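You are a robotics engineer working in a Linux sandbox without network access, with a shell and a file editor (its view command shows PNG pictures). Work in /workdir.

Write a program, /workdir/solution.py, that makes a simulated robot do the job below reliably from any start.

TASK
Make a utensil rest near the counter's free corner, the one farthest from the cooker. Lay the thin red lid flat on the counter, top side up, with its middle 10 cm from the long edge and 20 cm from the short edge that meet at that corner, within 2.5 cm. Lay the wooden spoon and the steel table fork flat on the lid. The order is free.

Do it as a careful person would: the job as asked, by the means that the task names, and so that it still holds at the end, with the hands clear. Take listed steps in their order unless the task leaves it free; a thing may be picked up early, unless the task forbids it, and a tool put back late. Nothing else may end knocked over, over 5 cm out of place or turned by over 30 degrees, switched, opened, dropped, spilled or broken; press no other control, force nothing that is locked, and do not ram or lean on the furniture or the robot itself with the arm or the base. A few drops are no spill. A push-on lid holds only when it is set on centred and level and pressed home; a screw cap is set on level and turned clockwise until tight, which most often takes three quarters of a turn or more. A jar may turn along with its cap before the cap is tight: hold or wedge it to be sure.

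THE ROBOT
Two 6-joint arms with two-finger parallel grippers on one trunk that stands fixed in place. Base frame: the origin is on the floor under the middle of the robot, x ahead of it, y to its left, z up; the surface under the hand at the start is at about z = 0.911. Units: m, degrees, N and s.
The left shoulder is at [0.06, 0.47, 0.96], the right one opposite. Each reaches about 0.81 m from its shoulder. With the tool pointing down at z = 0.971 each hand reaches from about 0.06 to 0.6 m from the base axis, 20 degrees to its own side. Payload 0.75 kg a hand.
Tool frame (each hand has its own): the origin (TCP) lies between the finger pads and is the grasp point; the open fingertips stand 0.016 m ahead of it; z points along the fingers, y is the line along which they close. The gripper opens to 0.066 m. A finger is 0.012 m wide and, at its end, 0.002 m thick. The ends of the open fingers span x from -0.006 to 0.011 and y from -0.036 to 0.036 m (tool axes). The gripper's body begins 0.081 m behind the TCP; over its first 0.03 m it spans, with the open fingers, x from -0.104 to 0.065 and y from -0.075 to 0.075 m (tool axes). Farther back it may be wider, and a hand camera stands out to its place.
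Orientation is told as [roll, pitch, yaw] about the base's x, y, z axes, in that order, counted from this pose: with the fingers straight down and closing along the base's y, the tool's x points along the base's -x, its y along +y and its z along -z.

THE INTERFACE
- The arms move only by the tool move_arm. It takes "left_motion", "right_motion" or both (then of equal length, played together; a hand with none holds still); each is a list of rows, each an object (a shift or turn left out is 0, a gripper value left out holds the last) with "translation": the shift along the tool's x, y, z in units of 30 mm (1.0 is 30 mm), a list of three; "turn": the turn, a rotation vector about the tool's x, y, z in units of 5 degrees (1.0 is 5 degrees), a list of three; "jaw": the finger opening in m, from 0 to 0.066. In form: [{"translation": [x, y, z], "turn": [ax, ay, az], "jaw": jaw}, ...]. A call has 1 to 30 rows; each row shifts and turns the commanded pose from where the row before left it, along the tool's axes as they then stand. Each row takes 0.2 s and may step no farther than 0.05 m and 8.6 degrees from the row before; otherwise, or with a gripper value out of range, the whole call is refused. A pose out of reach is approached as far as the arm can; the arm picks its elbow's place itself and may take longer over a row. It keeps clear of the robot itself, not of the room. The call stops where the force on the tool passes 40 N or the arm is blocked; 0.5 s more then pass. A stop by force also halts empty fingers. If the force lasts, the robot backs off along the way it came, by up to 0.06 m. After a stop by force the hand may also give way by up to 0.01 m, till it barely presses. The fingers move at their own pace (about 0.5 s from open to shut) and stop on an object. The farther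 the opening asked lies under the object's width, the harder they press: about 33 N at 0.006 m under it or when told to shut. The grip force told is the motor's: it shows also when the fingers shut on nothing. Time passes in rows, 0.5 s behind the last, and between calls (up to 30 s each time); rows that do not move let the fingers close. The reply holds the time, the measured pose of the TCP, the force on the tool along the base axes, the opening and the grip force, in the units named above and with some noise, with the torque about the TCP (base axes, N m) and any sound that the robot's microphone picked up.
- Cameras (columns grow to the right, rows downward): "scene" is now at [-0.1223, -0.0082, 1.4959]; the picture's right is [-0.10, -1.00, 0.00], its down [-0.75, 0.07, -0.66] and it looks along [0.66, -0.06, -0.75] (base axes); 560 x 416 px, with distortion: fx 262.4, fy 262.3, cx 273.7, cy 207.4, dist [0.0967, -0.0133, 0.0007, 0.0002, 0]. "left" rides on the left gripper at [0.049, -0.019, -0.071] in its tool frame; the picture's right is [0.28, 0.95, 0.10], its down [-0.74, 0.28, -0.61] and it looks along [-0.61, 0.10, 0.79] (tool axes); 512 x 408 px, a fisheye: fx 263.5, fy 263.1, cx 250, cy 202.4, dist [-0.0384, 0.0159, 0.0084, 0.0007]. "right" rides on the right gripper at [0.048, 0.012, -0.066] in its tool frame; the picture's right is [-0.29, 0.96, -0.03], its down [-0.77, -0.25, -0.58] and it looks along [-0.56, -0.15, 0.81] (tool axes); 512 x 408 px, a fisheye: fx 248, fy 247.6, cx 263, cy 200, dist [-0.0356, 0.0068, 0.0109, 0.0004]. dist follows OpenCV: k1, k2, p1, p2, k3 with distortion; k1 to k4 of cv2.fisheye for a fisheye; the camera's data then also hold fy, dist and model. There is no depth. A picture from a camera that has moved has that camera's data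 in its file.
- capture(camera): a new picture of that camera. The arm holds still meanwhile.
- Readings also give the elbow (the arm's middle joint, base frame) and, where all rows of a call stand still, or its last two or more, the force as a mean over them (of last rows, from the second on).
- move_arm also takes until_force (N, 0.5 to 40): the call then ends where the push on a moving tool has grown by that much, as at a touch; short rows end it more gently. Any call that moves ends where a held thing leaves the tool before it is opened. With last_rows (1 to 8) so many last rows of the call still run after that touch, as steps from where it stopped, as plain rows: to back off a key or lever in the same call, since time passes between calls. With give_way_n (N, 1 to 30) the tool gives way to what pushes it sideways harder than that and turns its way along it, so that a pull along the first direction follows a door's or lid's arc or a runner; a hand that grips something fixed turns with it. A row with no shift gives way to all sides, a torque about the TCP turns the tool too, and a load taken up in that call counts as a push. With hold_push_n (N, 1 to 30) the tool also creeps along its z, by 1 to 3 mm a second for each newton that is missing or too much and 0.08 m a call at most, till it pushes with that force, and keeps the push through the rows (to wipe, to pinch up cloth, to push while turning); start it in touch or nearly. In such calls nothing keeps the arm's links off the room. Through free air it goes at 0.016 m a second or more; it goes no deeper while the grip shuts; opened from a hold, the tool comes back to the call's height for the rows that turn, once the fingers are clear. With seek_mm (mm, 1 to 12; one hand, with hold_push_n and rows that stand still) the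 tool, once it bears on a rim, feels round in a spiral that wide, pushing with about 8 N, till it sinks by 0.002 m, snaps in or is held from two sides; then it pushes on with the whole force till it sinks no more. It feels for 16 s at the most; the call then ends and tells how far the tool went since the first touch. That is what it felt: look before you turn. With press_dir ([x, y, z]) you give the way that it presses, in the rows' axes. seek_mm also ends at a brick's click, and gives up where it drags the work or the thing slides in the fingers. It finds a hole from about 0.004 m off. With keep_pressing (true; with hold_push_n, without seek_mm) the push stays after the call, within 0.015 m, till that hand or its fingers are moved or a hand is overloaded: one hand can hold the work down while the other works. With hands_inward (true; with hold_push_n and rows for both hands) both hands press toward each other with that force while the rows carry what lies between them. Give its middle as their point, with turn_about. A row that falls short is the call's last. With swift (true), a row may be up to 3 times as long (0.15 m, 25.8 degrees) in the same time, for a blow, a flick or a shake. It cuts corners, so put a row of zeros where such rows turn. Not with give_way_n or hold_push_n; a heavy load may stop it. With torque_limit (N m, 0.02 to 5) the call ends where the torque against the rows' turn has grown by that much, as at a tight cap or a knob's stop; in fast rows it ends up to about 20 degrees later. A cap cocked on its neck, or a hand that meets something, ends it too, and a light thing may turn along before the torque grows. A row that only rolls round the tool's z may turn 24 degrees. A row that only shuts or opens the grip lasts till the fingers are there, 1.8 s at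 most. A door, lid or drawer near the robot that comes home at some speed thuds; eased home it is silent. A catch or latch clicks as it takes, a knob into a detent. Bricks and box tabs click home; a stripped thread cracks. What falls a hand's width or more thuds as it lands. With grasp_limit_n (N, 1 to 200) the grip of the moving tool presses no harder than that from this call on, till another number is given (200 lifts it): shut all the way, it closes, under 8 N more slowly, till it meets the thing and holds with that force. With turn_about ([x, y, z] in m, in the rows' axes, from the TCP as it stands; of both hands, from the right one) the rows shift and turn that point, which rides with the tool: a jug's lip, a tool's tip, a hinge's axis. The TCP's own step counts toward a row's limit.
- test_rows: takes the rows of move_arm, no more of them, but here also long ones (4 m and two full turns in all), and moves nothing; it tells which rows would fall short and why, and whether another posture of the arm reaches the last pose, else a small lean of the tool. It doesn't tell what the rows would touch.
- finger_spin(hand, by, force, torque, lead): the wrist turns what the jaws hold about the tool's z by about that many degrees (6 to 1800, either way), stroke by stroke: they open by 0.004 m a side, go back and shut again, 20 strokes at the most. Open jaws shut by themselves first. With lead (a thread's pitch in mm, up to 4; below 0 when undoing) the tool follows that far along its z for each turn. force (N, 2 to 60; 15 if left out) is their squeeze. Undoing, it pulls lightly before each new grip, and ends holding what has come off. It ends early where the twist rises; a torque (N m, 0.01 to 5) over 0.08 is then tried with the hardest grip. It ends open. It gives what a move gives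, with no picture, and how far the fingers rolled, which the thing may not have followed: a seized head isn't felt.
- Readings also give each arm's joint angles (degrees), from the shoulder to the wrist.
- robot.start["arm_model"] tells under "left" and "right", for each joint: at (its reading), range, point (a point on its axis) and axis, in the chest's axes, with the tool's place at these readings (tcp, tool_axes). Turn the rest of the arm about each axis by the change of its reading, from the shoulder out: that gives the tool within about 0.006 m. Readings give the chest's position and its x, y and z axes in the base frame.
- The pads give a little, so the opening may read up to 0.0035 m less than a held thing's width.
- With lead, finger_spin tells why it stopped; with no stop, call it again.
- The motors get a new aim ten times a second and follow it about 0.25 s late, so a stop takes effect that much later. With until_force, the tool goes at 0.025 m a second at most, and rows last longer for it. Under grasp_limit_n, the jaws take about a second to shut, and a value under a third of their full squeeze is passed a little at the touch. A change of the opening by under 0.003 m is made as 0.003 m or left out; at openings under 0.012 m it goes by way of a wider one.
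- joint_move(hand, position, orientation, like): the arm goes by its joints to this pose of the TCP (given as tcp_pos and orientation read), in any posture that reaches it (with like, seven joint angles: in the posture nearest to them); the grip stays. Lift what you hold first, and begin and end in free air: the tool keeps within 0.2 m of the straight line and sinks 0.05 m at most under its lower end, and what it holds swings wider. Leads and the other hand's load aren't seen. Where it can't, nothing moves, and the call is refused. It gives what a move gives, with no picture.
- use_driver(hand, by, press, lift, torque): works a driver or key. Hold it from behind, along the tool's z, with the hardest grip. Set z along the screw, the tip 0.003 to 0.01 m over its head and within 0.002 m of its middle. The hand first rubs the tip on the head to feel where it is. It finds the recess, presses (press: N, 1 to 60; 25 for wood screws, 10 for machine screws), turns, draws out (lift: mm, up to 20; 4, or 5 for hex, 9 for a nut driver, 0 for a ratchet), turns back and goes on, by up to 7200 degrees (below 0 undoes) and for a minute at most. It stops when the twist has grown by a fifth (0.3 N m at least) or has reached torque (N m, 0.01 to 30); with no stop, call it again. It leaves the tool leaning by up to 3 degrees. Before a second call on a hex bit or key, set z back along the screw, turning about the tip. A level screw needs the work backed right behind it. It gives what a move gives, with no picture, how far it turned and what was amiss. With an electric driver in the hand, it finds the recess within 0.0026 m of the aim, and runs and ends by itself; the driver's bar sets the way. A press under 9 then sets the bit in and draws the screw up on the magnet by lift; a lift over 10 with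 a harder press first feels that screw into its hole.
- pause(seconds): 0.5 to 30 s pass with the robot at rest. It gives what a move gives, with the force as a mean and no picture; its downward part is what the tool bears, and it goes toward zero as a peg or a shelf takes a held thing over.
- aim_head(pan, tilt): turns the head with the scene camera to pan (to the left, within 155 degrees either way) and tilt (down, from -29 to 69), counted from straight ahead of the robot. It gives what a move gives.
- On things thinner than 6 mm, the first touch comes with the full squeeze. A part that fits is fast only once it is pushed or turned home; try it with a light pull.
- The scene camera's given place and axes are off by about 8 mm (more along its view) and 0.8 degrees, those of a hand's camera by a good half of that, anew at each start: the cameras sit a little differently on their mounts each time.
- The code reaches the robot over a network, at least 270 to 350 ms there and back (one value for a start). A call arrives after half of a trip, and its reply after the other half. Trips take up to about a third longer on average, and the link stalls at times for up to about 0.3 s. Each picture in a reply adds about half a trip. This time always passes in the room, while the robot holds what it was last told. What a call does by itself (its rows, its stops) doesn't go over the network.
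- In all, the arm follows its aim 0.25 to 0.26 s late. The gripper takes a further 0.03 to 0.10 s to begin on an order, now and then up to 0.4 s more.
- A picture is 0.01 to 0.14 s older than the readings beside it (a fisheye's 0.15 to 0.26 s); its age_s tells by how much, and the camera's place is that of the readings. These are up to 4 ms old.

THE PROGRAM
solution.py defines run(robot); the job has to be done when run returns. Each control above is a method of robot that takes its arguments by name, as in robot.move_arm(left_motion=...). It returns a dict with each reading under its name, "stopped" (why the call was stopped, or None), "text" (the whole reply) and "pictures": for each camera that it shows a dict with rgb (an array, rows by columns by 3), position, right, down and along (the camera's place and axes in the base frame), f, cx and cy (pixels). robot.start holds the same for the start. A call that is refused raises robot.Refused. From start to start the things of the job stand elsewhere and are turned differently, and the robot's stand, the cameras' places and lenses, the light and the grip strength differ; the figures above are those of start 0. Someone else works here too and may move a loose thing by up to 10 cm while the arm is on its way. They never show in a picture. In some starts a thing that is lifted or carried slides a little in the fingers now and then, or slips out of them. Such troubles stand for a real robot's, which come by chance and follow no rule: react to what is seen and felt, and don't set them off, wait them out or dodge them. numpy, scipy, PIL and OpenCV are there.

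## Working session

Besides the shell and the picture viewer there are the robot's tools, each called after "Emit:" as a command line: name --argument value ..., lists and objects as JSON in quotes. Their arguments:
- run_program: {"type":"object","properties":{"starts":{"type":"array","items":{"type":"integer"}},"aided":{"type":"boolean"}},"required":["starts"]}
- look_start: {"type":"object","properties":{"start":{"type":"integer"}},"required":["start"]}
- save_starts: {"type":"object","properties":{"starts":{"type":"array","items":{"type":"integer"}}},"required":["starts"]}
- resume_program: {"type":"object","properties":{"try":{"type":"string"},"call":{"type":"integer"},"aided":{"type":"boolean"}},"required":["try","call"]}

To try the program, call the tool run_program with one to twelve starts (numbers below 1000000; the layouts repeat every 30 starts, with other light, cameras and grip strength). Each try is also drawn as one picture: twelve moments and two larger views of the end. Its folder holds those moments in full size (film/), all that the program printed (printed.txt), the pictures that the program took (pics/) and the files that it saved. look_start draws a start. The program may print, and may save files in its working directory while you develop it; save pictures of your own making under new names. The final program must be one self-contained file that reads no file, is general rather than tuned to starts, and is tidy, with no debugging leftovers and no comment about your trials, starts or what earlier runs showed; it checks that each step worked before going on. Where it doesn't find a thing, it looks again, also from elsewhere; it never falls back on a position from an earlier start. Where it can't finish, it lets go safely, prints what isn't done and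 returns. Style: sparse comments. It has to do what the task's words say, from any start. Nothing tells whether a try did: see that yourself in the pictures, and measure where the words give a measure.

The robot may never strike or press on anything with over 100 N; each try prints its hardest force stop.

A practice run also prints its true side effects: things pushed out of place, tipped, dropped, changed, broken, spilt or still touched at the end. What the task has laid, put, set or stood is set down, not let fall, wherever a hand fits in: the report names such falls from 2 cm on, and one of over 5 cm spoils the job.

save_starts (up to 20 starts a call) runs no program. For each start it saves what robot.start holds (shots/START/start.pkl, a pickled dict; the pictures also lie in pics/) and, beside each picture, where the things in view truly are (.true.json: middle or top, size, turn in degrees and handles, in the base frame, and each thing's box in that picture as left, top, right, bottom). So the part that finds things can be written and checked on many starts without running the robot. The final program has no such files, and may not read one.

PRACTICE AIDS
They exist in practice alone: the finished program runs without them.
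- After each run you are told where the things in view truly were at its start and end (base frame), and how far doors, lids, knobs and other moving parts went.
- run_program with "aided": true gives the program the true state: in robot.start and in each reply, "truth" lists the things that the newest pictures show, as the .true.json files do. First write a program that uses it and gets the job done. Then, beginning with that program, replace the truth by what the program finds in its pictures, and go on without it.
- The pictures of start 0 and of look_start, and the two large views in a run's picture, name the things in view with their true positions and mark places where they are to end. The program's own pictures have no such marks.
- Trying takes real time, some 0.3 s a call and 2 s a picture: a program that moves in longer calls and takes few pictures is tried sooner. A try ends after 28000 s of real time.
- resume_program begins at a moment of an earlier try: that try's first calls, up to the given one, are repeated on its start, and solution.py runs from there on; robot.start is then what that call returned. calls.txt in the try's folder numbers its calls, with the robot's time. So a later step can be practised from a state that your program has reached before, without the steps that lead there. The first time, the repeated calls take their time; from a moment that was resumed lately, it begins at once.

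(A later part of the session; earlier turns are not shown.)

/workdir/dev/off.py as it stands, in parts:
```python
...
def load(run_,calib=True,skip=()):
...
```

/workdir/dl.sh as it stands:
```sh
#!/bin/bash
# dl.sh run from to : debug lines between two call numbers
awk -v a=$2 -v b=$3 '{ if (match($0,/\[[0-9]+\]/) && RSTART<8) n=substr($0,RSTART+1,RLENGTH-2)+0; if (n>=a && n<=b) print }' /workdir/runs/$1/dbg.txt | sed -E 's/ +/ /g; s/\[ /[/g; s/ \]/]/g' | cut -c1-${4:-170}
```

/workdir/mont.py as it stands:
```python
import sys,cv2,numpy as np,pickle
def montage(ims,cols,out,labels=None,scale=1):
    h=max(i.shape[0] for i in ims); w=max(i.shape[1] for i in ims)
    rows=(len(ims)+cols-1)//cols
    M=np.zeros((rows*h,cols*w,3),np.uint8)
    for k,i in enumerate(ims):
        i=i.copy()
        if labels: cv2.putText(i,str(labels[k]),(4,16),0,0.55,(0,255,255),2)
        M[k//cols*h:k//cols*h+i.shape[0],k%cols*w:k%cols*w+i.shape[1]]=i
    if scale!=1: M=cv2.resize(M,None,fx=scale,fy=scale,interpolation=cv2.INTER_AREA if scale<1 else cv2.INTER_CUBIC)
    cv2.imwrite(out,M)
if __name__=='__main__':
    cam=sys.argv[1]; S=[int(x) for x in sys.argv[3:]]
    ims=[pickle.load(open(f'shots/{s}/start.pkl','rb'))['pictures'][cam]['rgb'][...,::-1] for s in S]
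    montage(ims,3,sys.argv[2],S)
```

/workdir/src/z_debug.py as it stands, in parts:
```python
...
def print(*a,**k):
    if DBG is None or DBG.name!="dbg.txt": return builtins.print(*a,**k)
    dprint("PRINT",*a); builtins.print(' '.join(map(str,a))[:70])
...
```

```bash
cd /workdir && ./dl.sh 041_start1029 60 84; ls runs/041_start1029 runs/041_start1029/pics | head -80
```

```text
[60] trace t=162 left [0.3861 0.2437 1.0093] err [-1.6 0.1 -0.5] [0.1 0.1 -0.2] F [-0.6, -0.4, -9.6] gap 0.0268 slack 45
[60] == inspect left
[61] trace t=166 left [0.3867 0.3141 1.1318] err [-0.5 -0.7 0.3] [-0.1 0.1 0.3] F [-15.0, 5.6, -13.3] gap 0.066 slack 20
 corner (0.335,0.439,-92° l0.0 s0.57)
 [62] find lid half 0.12 (0.431,0.235,87° l0.0 s0.75) seen 0.90 size 1.02 next [0.06, 0.06] 
 done ['lid'] lid at [0.2012 0.1019]
[62] == advance fork
 plan fork [] 1 drag fork:l 6.9 [-82] -> (0.693,0.331,28° l0.0 s0.00) 0.1s
[62] == locate left fork
[63] trace t=172 left [0.6092 0.2099 1.0412] err [-1.8 0.1 -0.3] [0.1 0.3 -0.2] F [-20.0, 9.6, -6.0] gap 0.066 slack 23
 [64] track spoon half 0.035 (0.561,-0.019,-92° l0.0 s0.50) seen 0.65 size 0.97 next [] 
 [64] find fork half 0.14 (0.722,0.185,28° l0.0 s0.72) seen 1.00 size 0.92 next [0.14, 0.09] 
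 plan fork [] 1 drag fork:l 6.9 [-82] -> (0.692,0.331,28° l0.0 s0.00) 0.1s
[64] == drag left fork 
[65] trace t=178 left [0.6536 0.1502 0.9702] err [-0.8 0.1 -0.1] [0.2 0. -0.] F [-23.4, 12.4, -2.7] gap 0.066 slack 10
 [66] track fork half 0.02 (0.758,0.185,29° l0.0 s0.28) seen 0.89 size 0.92 next [] 
[67] trace t=181 left [0.6871 0.1496 0.9491] err [-1.9 -0.1 -0.4] [0.3 0.4 -0.3] F [-25.6, 13.7, -1.2] gap 0.0044 slack 7
[68] trace t=182 left [0.6878 0.1496 0.9323] err [-1.1 -0.1 -1.2] [0.2 0.1 -0.2] F [6.9, -4.0, 5.8] gap 0.0044 slack 8
[69] press t=185 left [0.6889 0.1497 0.9292] err [-0. 0. -4.3] [-0.1 -0.5 -0.2] F [3.3, -2.4, 9.2] gap 0.0044 slack 9
[70] press t=189 left [0.6586 0.277 0.9296] err [-30.3 127.3 0.3] [-0.6 -0.3 -1.] F [18.1, -11.2, 4.7] gap 0.0036 slack 5
[71] anchor t=190 left [0.6587 0.2798 0.9576] err [0.1 2.8 -2.] [0.1 0.4 0.5] F [-1.8, 0.3, -8.3] gap 0.0044 slack 9
[71] == advance fork
 plan fork [] 1 drag fork:l 6.1 [-82] -> (0.652,0.318,29° l0.0 s0.00) 0.1s
[71] == locate left fork
[72] trace t=196 left [0.6218 0.2969 1.0399] err [-0.4 -0.4 -2.] [0. 0.3 -0.1] F [1.5, 0.2, -7.4] gap 0.066 slack 29
 [73] track spoon half 0.035 (0.560,-0.017,-93° l0.0 s0.35) seen 0.32 size 0.97 next [] 
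 [73] find fork half 0.14 (0.796,0.200,29° l0.0 s0.67) seen 0.93 size 0.95 next [0.12, 0.12] 
 plan fork [] 1 drag fork:l 27.9 [-82] -> (0.768,0.213,29° l0.0 s0.00) 0.1s
 plan fork [] 2 drag fork:l 27.9 [-82] -> (0.768,0.213,29° l0.0 s0.00) 0.1s
 plan fork [] 2 drag fork:l 27.9 [-82] -> (0.768,0.213,29° l0.0 s0.00) 0.1s
[73] == drag left fork 
[74] trace t=202 left [0.7221 0.1642 0.9687] err [0.2 -0.5 -0.2] [0.1 0.1 0.1] F [-29.3, 14.0, -2.9] gap 0.066 slack 0
 [75] track fork half 0.02 (0.794,0.200,28° l0.0 s0.44) seen 1.00 size 0.95 next [] 
[76] trace t=204 left [0.7214 0.1646 0.9491] err [-0. -0.9 0.3] [0.1 -0.1 -0.1] F [6.5, -2.9, 7.2] gap 0.0042 slack 3
[77] trace t=206 left [0.7212 0.1646 0.9334] err [-0.3 -0.9 0.5] [0.2 0. 0.1] F [6.4, -2.0, 6.4] gap 0.0042 slack 4
[78] press t=208 left [0.722 0.1646 0.9316] err [0.5 -0.9 -1.3] [-0.2 -0.7 0.1] F [-2.7, 2.4, 7.4] gap 0.0042 slack 5
[79] press t=210 left [0.6991 0.176 0.9287] err [-22.9 11.4 -2.9] [-0.4 -0.4 0.3] F [27.9, -12.3, 7.5] gap 0.0042 slack 2
[80] anchor t=211 left [0.6984 0.1761 0.956] err [-0.7 0.1 -2.7] [0.2 0.4 -0.2] F [-3.1, 1.1, -9.0] gap 0.0042 slack 7
[80] == advance fork
 plan fork [] 1 drag fork:l 20.3 [-94] -> (0.748,0.222,28° l0.0 s0.00) 0.1s
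 plan fork [] 2 drag fork:l 20.3 [-94] -> (0.748,0.222,28° l0.0 s0.00) 0.1s
 plan fork [] 2 drag fork:l 20.3 [-94] -> (0.748,0.222,28° l0.0 s0.00) 0.1s
[80] == locate left fork
[81] trace t=217 left [0.6616 0.2288 1.0426] err [-0.7 0.3 0.6] [0.1 0.2 0.1] F [15.0, -6.8, 0.2] gap 0.066 slack 6
 [82] track spoon half 0.035 (0.561,-0.018,-93° l0.0 s0.42) seen 0.44 size 0.97 next [] 
 [82] find fork half 0.14 (0.794,0.198,30° l0.0 s0.72) seen 1.00 size 0.95 next [0.08, 0.07] 
 plan fork [] 1 drag fork:l 28.8 [-94] -> (0.764,0.199,30° l0.0 s0.00) 0.1s
 plan fork [] 2 drag fork:l 28.8 [-94] -> (0.764,0.199,30° l0.0 s0.00) 0.1s
 plan fork [] 2 drag fork:l 28.8 [-94] -> (0.764,0.199,30° l0.0 s0.00) 0.1s
[82] == drag left fork 
[83] trace t=223 left [0.7122 0.1566 0.9668] err [-0. 0.7 -1.] [-0. 0.2 0.2] F [-27.4, 13.8, -2.5] gap 0.066 slack 3
 [84] track fork half 0.02 (0.795,0.200,29° l0.0 s0.46) seen 1.00 size 0.95 next [] 
runs/041_start1029:
calls.txt
dbg.txt
film
film.png
log.pkl
pics
printed.txt
solution.py

runs/041_start1029/pics:
000_left.json
000_left.png
000_right.json
000_right.png
000_scene.json
000_scene.png
010_scene.json
010_scene.png
014_left.json
014_left.png
017_left.json
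017_left.png
019_left.json
019_left.png
022_left.json
022_left.png
029_right.json
029_right.png
032_right.json
032_right.png
034_right.json
034_right.png
037_right.json
037_right.png
040_right.json
040_right.png
060_left.json
060_left.png
063_left.json
063_left.png
067_left.json
067_left.png
082_left.json
082_left.png
084_left.json
084_left.png
087_left.json
087_left.png
095_left.json
095_left.png
098_left.json
098_left.png
106_left.json
106_left.png
108_left.json
108_left.png
116_left.json
116_left.png
119_left.json
119_left.png
127_left.json
127_left.png
129_left.json
129_left.png
137_left.json
137_left.png
139_left.json
139_left.png
147_left.json
147_left.png
150_left.json
150_left.png
157_left.json
157_left.png
160_left.json
160_left.png
167_left.json
167_left.png
170_left.json
```

```bash
cd /workdir && ./dl.sh 041_start1029 84 175 | grep -E "press|find fork|track fork|== drag|STOP|TROUBLE"; cat dev/u1.py; grep -n "counter" runs/041_start1029/dbg.txt | tail -3
```

```text
 [84] track fork half 0.02 (0.795,0.200,29° l0.0 s0.46) seen 1.00 size 0.95 next [] 
[87] press t=230 left [0.7145 0.1575 0.9311] err [1.2 -0.8 -0.8] [-0.3 -0.6 -0.1] F [6.3, -4.4, 8.1] gap 0.005 slack 7
[88] press t=231 left [0.6913 0.1636 0.9278] err [-23.2 6.2 -3.3] [-0.1 -0.3 0.7] F [29.1, -12.5, 6.6] gap 0.0048 slack 2
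 [91] find fork half 0.14 (0.794,0.199,30° l0.0 s0.64) seen 1.00 size 0.95 next [0.08, 0.08] 
[91] == drag left fork 
 [93] track fork half 0.02 (0.796,0.200,30° l0.0 s0.47) seen 1.00 size 0.95 next [] 
[96] press t=250 left [0.7259 0.1629 0.9305] err [1.6 -0.8 -1.2] [-0.1 -0.8 0.1] F [4.4, -2.2, 6.5] gap 0.0044 slack 3
[97] press t=251 left [0.7021 0.1761 0.9274] err [-23.8 13.2 -3.2] [-0.4 -0.1 0.4] F [27.7, -12.7, 6.2] gap 0.0046 slack 3
 [100] find fork half 0.14 (0.792,0.203,36° l0.0 s0.65) seen 1.00 size 0.95 next [0.29, 0.08] 
[100] == drag left fork 
 [102] track fork half 0.02 (0.793,0.205,34° l0.0 s0.43) seen 1.00 size 0.95 next [] 
[105] press t=270 left [0.717 0.1565 0.9308] err [1.4 -0.6 -0.8] [-0.3 -0.6 -0.3] F [-1.7, 1.4, 7.7] gap 0.004 slack 6
[106] press t=271 left [0.6939 0.1698 0.9274] err [-23.1 13.3 -3.5] [-0.3 -0.4 0.4] F [28.4, -13.2, 4.8] gap 0.004 slack 2
 [109] find fork half 0.14 (0.789,0.203,38° l0.0 s0.75) seen 1.00 size 0.94 next [0.23, 0.09] 
[109] == drag left fork 
 [111] track fork half 0.02 (0.806,0.213,37° l0.0 s0.40) seen 1.00 size 0.94 next [] 
[114] press t=291 left [0.731 0.1613 0.9311] err [2.7 -1.5 -0.7] [-0.4 -1.4 -0.2] F [4.2, -2.4, 7.7] gap 0.004 slack 0
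[115] press t=292 left [0.7074 0.174 0.9273] err [-23.6 12.6 -3.8] [-0.2 -0.3 0.3] F [28.5, -13.4, 6.1] gap 0.004 slack 3
 [118] find fork half 0.14 (0.789,0.204,39° l0.0 s0.71) seen 1.00 size 0.95 next [0.27, 0.09] 
[118] == drag left fork 
 [120] track fork half 0.02 (0.792,0.207,38° l0.0 s0.43) seen 1.00 size 0.95 next [] 
[123] press t=311 left [0.7186 0.1535 0.9311] err [0.8 0.1 -0.6] [-0.3 -0.5 0.] F [2.0, -0.1, 7.5] gap 0.0044 slack 4
[124] press t=312 left [0.6961 0.1668 0.9276] err [-22.5 13.3 -3.5] [-0.3 -0.4 0.4] F [28.4, -14.0, 5.9] gap 0.0044 slack 3
 [127] find fork half 0.14 (0.789,0.203,42° l0.0 s0.74) seen 1.00 size 0.94 next [0.23, 0.09] 
[127] == drag left fork 
 [129] track fork half 0.02 (0.798,0.210,39° l0.0 s0.44) seen 1.00 size 0.94 next [] 
[132] press t=332 left [0.7351 0.1618 0.9314] err [0.8 -0.7 -0.2] [-0.1 -0.7 -0.1] F [13.8, -5.8, 8.1] gap 0.003 slack 3
[133] press t=333 left [0.7109 0.1736 0.9276] err [-24.1 11.8 -3.9] [-0.1 -0.1 0.2] F [29.8, -13.8, 6.6] gap 0.0032 slack 5
 [136] find fork half 0.14 (0.785,0.206,45° l0.0 s0.72) seen 1.00 size 0.95 next [0.3, 0.08] 
[136] == drag left fork 
 [138] track fork half 0.02 (0.800,0.218,43° l0.0 s0.43) seen 1.00 size 0.95 next [] 
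[141] press t=353 left [0.7406 0.1658 0.9319] err [1.9 -0.8 0.3] [-0.3 -1.2 -0.2] F [-1.6, 0.5, 5.9] gap 0.004 slack 1
[142] press t=354 left [0.716 0.1779 0.9273] err [-24.6 12.2 -4.6] [-0. 0. 0.3] F [29.0, -14.3, 6.2] gap 0.004 slack 5
 [145] find fork half 0.14 (0.785,0.206,46° l0.0 s0.75) seen 1.00 size 0.94 next [0.26, 0.09] 
[145] == drag left fork 
 [147] track fork half 0.02 (0.799,0.217,43° l0.0 s0.43) seen 1.00 size 0.94 next [] 
[150] press t=374 left [0.7409 0.1644 0.9298] err [2.2 -1.1 -1.7] [-0.4 -1. -0.2] F [11.2, -6.2, 7.9] gap 0.0036 slack 0
[151] press t=376 left [0.7171 0.1761 0.9298] err [-23.8 11.7 -0.1] [0.1 -0.5 0.] F [26.1, -11.5, 8.0] gap 0.0038 slack 6
 [154] find fork half 0.14 (0.758,0.220,44° l0.0 s0.73) seen 1.00 size 0.94 next [0.18, 0.08] 
[154] == drag left fork 
 [156] track fork half 0.02 (0.760,0.223,44° l0.0 s0.53) seen 1.00 size 0.94 next [] 
[159] press t=396 left [0.6953 0.1624 0.9313] err [1.5 -0.2 -1.2] [-0.3 -0.8 -0.2] F [12.1, -6.0, 9.1] gap 0.0036 slack 9
[160] press t=397 left [0.673 0.1759 0.9282] err [-22.4 13.5 -3.1] [-0.1 -0.2 0.4] F [27.7, -12.6, 7.1] gap 0.0036 slack 9
 [163] find fork half 0.14 (0.755,0.218,40° l0.0 s0.73) seen 1.00 size 0.94 next [0.23, 0.09] 
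[163] == drag left fork 
 [165] track fork half 0.02 (0.757,0.219,41° l0.0 s0.54) seen 1.00 size 0.94 next [] 
[169] press t=419 left [0.697 0.1706 0.9313] err [1.2 0.4 -1.] [-0.3 -0.6 -0.1] F [8.3, -4.0, 8.4] gap 0.003 slack 10
[170] press t=420 left [0.674 0.1831 0.9282] err [-23. 12.4 -3.1] [-0.3 -0.3 0.4] F [27.1, -12.4, 6.3] gap 0.0032 slack 9
exec(open('/workdir/dev/off.py').read())
ims=[]
for a in sys.argv[1:]:
    r,idx=a.split(':'); arms,cal,V=load(r,False)
    for v in V:
        if str(v.i) in idx.split(','):
            im=bgr(v.rgb); cv2.putText(im,f'{r[9:]}:{v.i}',(5,15),0,0.5,(0,255,0)); ims.append(cv2.resize(im,(512,408)))
while len(ims)%3: ims.append(ims[0]*0)
cv2.imwrite('/workdir/v/a.png',np.vstack([np.hstack(ims[i:i+3]) for i in range(0,len(ims),3)]))
```

View /workdir/runs/041_start1029/film.png

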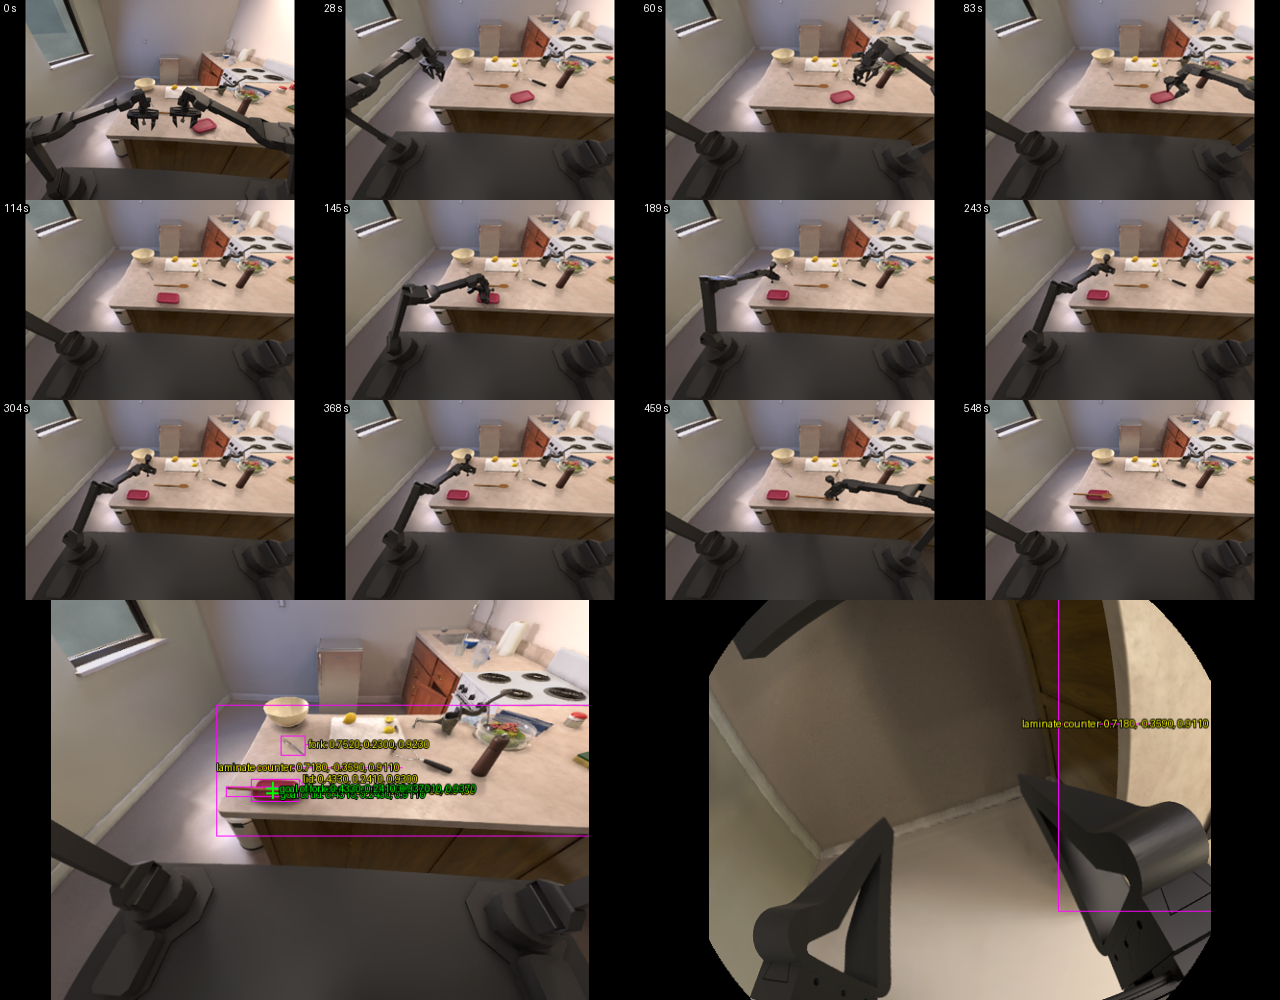

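```bash
cd /workdir && python3 - <<'E'
exec(open('/workdir/dev/off.py').read())
arms,cal,V=load('041_start1029',False)
print([v.i for v in V]); print(cal.counter)
E
python3 dev/u1.py 041_start1029:64,66,75,93,147,156; cat dev/off.py; cat src/z_debug.py
```

```text
[8, 11, 13, 15, 17, 22, 24, 26, 28, 30, 45, 47, 50, 62, 64, 66, 73, 75, 82, 84, 91, 93, 100, 102, 109, 111, 118, 120, 127, 129, 136, 138, 145, 147, 154, 156, 163, 165, 176, 178, 188, 190, 197, 203, 205, 207, 213, 215]
0.911
import sys,pickle,time,glob,os
sys.path.insert(0,'/workdir')
from mont import montage
for f_ in sorted(glob.glob('/workdir/src/[a-y]_*.py'))+['/workdir/src/z_debug.py']: exec(compile(open(f_).read(),f_,'exec'))
def load(run_,calib=True,skip=()):
    L=pickle.load(open(f'/workdir/runs/{run_}/log.pkl','rb'))
    class R_: start=L[0][2]
    arms=[Arm(R_,s) for s in('left','right')]; cal=Calibration(arms); V=[]; T={}; last=L[0][2]
    for i,(n,k,r) in enumerate(L):
        T=dict(T)
        for t in r.get('truth') or []: T[t['name']]=t
        if 'left_tcp_pos' in r: last=r
        if n=='capture':
            c=k['camera']; v=View(r['pictures'][c],None if c=='scene' else arms[c=='right']); v.truth=T; v.i=i; v.cam=c; v.last=last; v.seen={t['name'] for t in r.get('truth') or []}; V.append(v)
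            if calib and c!='scene' and last[c+'_finger_gap']>0.06 and i not in skip and last[c+'_joint angles'][3]>20: cal.add_view(v)
    return arms,cal,V
def bgr(x): return np.clip(x,0,255).astype(np.uint8)[...,::-1].copy()
def plane(v,o,eu,ev,nu,nv,res):
    P=np.array(o)+(np.arange(nv)-nv/2)[:,None,None]*res*np.array(ev)+(np.arange(nu)-nu/2)[None,:,None]*res*np.array(eu)
    im=bgr(cv2.remap(v.rgb,*v.project(P),cv2.INTER_CUBIC))
    s=int(round(0.01/res)); im[nv//2%s::s,nu//2%s::s]=(255,0,0); im[nv//2,::3]=(0,255,0); im[::3,nu//2]=(0,255,0)
    return im
def dataset(sel=None):
    D=pickle.load(open('/workdir/dev/cache.pkl','rb'))
    for run_,d in D.items():
        if sel and int(run_.split('start')[1]) not in sel: continue
        if 'laminate counter' not in d['T']: continue
        arms,cal,V=load(run_,False); cal.assign(d['x'])
        for v in V: v.tag=d['tags'][v.i]
        cal.views=[v for v in V if v.arm]
        yield int(run_.split('start')[1]),arms,cal,V,d['T']
def true_corner(T):
    c=T['laminate counter']; u=direction(np.radians(c['yaw'])); v=np.array([-u[1],u[0]])
    return np.array(c['top'][:2])-0.80*u-0.39*v,np.radians(c['yaw']),c['top'][2]
NAMES={'lid':'lid','spoon':'wooden spoon','fork':'fork'}
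def draw(im,v,shape,spot,counter,col=(0,255,0),k=1):
    P=np.c_[spot.to_world(shape.outline*spot.size),counter+spot.lift+shape.outline[:,2]]
    for a,b in zip(*v.project(P)):
        a,b=int(round((a+.5)*k-.5)),int(round((b+.5)*k-.5))
        if 0<=a<im.shape[1] and 0<=b<im.shape[0]: im[b,a]=col
def err(shape,spot,t):
    ts=Spot(t['centre'],np.radians(t['yaw'])); d=ts.to_local(spot.xy)*1000
    return np.r_[d,np.degrees(wrap(spot.yaw-ts.yaw,np.pi if shape is LID else 2*np.pi))]
def crop(v,img,shape,spot,counter,nu=460,nv=150,res=0.0008):
    y=spot.yaw; z=counter+spot.lift+shape.outline[:,2].mean(); c=np.r_[spot.xy,z]
    P=c+(np.arange(nv)-nv/2)[:,None,None]*res*np.r_[direction(y-np.pi/2),0]+(np.arange(nu)-nu/2)[None,:,None]*res*np.r_[direction(y),0]
    im=bgr(cv2.remap(img,*v.project(P),cv2.INTER_LINEAR))
    Q=np.c_[spot.to_world(shape.outline*spot.size),counter+spot.lift+shape.outline[:,2]]; o=v.pose()[0]
    Q=o+(Q-o)*((z-o[2])/(Q[:,2]-o[2]))[:,None]
    for a,b in spot.to_local(Q)/res:
        a,b=int(round(nu/2+a)),int(round(nv/2-b))
        if 0<=a<nu and 0<=b<nv: im[b,a]=(0,255,0)
    return im
def forks():
    for o in pickle.load(open('/workdir/dev/forks.pkl','rb')):
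        class R_: start=dict(o['start'],pictures=o['start']['pictures'])
        arms=[Arm(R_,s) for s in('left','right')]; cal=Calibration(arms); cal.assign(o['x'])
        F=Finder(View(o['pic'],arms[o['cam']=='right']),cal.counter); F.hidden=np.unpackbits(o['hidden'])[:F.hidden.size].reshape(F.hidden.shape)>0
        yield o,F
def pictures(pattern='*',want=lambda p:True):
    for f in sorted(glob.glob(f'/workdir/dev/set/{pattern}.pkl')):
        st,P=pickle.load(open(f,'rb'))
        class R_: start=st
        arms=[Arm(R_,s) for s in('left','right')]; cal=Calibration(arms)
        for p in P:
            p['run']=os.path.basename(f)[:-4]; p['all']=P
            if not want(p): continue
            cal.assign(p['cal']); v=View(p['pic'],None if p['cam']=='scene' else arms[p['cam']=='right'])
            yield p,v,cal
def quick(pic,pose,hid,z):
    v=View(pic); v.pose=lambda:pose; v.arm=hid is not None; sh=pic['rgb'].shape[:2]
    Finder.finger_mask=lambda s:np.unpackbits(hid)[:sh[0]*sh[1]].reshape(sh)>0
    return Finder(v,z)


import pickle, time, traceback
LOG=[]
import builtins
DBG=None
def dprint(*a,**k): builtins.print(*a,**k,file=DBG)
NAMES={'lid':'lid','spoon':'wooden spoon','fork':'fork'}
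class Spy:
    def __init__(s,r): s.r=r; s.start=r.start; s.Refused=r.Refused; s.truth={}; LOG.append(('start',{},r.start)); s.see(r.start); s.t=0
    def see(s,r):
        for t in r.get('truth') or []: s.truth[t['name']]=t
    def __getattr__(s,n):
        def f(**k):
            try: r=getattr(s.r,n)(**k)
            except s.Refused as e: dprint('REFUSED',n,e); raise
            LOG.append((n,k,r)); s.see(r); s.t=r.get('clock',s.t)
            if n=='capture' and JOB: k['cal']=JOB[0].calibration.values()
            if r.get('stopped'): dprint(f'[{len(LOG)-1}] STOPPED',r['stopped'])
            for l in r['text'].split('\n'):
                if 'sound' in l.lower() or 'heard' in l.lower(): dprint(f'[{len(LOG)-1}] SOUND',l[:200])
            return r
        return f
def show(a,tag,target=None):
    p,R=a.pose(); pa,Ra=target or a.wanted_pose(); r=a.reply; h=a.side
    dprint(f"[{len(LOG)-1}] {tag} t={r['clock']:.0f} {h}",np.round(p,4),'err',np.round((p-pa)*1000,1),np.round(np.degrees(rotation_vector(R@Ra.T)),1),'F',r[h+'_force'],'gap',r[h+'_finger_gap'],'slack',round(float(a.slack(p,R))))
def showcal(c):
    x=c.values(); g=np.linalg.norm(c.misfits(x),axis=1)
    for n,a in enumerate(c.arms):
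        if any(v.arm is a for v in c.views): dprint('  cal',a.side,np.round(np.degrees(a.offsets),1),np.round(a.mount_error[:3]*1000,1),np.round(np.degrees(a.mount_error[3:]),1),end='')
    dprint(' z',round(c.counter,4),'pairs',len(c.pairs),'n',len(g),'med',np.round(np.median(g),2) if len(g) else '','in',np.round((g<2).mean(),2) if len(g) else '')
def sp(s): return 'None' if s is None else f'({s.xy[0]:.3f},{s.xy[1]:.3f},{np.degrees(wrap(s.yaw)):.0f}° l{s.lift} s{s.score:.2f})'
def terr(shape,spot):
    t=JOB[0].robot.truth.get(NAMES[shape.name])
    if not t: return ''
    ts=Spot(t['centre'],np.radians(t['yaw'])); d=ts.to_local(spot.xy)*1000
    return f"err {np.round(d)} {np.degrees(wrap(spot.yaw-ts.yaw,np.pi if shape is LID else 2*np.pi)):.0f}° tilt {t['tilt']} z {t['foot_top_z']}"
JOB=[]
def mv(m):
    if m.cost==np.inf: return 'none'
    g=GRASPS[m.shape]
    return f"{m.kind} {m.shape.name}:{m.arm.side[0]} {m.cost:.1f} "+(f'[{m.hold[0]*1000:.0f}]' if m.kind=='drag' else f"[{g.points[m.hold][0]*1000:.0f} {np.degrees(np.arccos(-g.turns[m.hold][2,2])):.0f}°]")
def hook(cls,name):
    def deco(f):
        old=getattr(cls,name); setattr(cls,name,lambda s,*a,**k: f(old,s,*a,**k))
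    return deco
def install():
    @hook(Job,'__init__')
    def _(old,s,r): old(s,r); JOB[:]=[s]
    def note(s,kind,shape,f,half):
        i=max(n for n,l in enumerate(LOG) if l[0]=='capture' and any(p is s.view.lens for p in l[2]['pictures'].values()))
        if f[0].seen<0.1: return
        LOG[i][1].setdefault('finds',[]).append((shape.name,kind,half,f[0].lift,None,[(x.xy,x.yaw,x.size,x.score) for x in f[:3]],JOB[0].calibration.values()))
        dprint(f'    [{i}] {kind}',shape.name,'half',half,sp(f[0]),f'seen {f[0].seen:.2f} size {f[0].size:.2f} next',[round(float(x.score),2) for x in f[1:3]],terr(shape,f[0]))
    @hook(Finder,'find')
    def _(old,s,shape,centre,half,*a,**k): f=old(s,shape,centre,half,*a,**k); note(s,'find',shape,f,half); return f
    @hook(Finder,'track')
    def _(old,s,shape,known,half): f=old(s,shape,known,half); note(s,'track',shape,[f],half); return f
    @hook(Finder,'find_corner')
    def _(old,s,*a): c=old(s,*a); dprint('    corner',sp(c)); return c
    for name in('survey','search','locate','inspect','calibrate','pick','place','let_go','advance','drag','rock'):
        @hook(Job,name)
        def _(old,s,*a,name=name,**k):
            dprint(f'[{len(LOG)-1}] ==',name,*[getattr(x,'name',None) or getattr(x,'side','') for x in a])
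            try: return old(s,*a,**k)
            except Trouble as t: dprint('  TROUBLE in',name,t); raise
            finally:
                if name in('calibrate','pick'): showcal(s.calibration)
                if name=='inspect':
                    dprint('  done',[x.name for x in s.done],'lid at',np.round(s.corner.to_local(s.spots[LID].xy),4) if LID in s.spots else None,
                           *[f"{u.name} {np.round(s.spots[LID].to_local(s.spots[u].xy)*1000)} {np.degrees(wrap(s.spots[u].yaw-s.spots[LID].yaw)):.0f}°" for u in(FORK,SPOON) if u in s.spots and s.spots[u].lift and LID in s.spots])
    @hook(Job,'plan')
    def _(old,s,shape,*a,**k):
        t=time.process_time(); m=old(s,shape,*a,**k)
        dprint('  plan',shape.name,list(k),len(a),mv(m),'->',sp(m.target),f'{time.process_time()-t:.1f}s'); return m
    @hook(Finder,'roll')
    def _(old,s,shape,known):
        r=old(s,shape,known); i=max(n for n,l in enumerate(LOG) if l[0]=='capture')
        LOG[i][1]['roll']=(known.xy,known.yaw,known.lift,known.size,JOB[0].calibration.values())
        dprint(f'    [{i}] ROLL {np.degrees(r):.1f}',terr(shape,known)); return r
    for name in('trace','settle','grip','press','anchor'):
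        @hook(Arm,name)
        def _(old,s,*a,name=name,**k):
            n=len(LOG); w=s.wanted_pose()
            try: return old(s,*a,**k)
            finally:
                if len(LOG)>n: show(s,'  '+name,w if name=='press' else None)
real_run=run
def print(*a,**k):
    if DBG is None or DBG.name!="dbg.txt": return builtins.print(*a,**k)
    dprint("PRINT",*a); builtins.print(' '.join(map(str,a))[:70])
def run(robot):
    global DBG
    DBG=open('dbg.txt','w'); install(); spy=Spy(robot)
    try: globals().get('main',real_run)(spy); print('calls',len(LOG),'t',round(spy.t))
    except Exception as e: dprint(traceback.format_exc()); print('CRASH',repr(e))
    finally: DBG.close(); pickle.dump(LOG,open('log.pkl','wb'))
```

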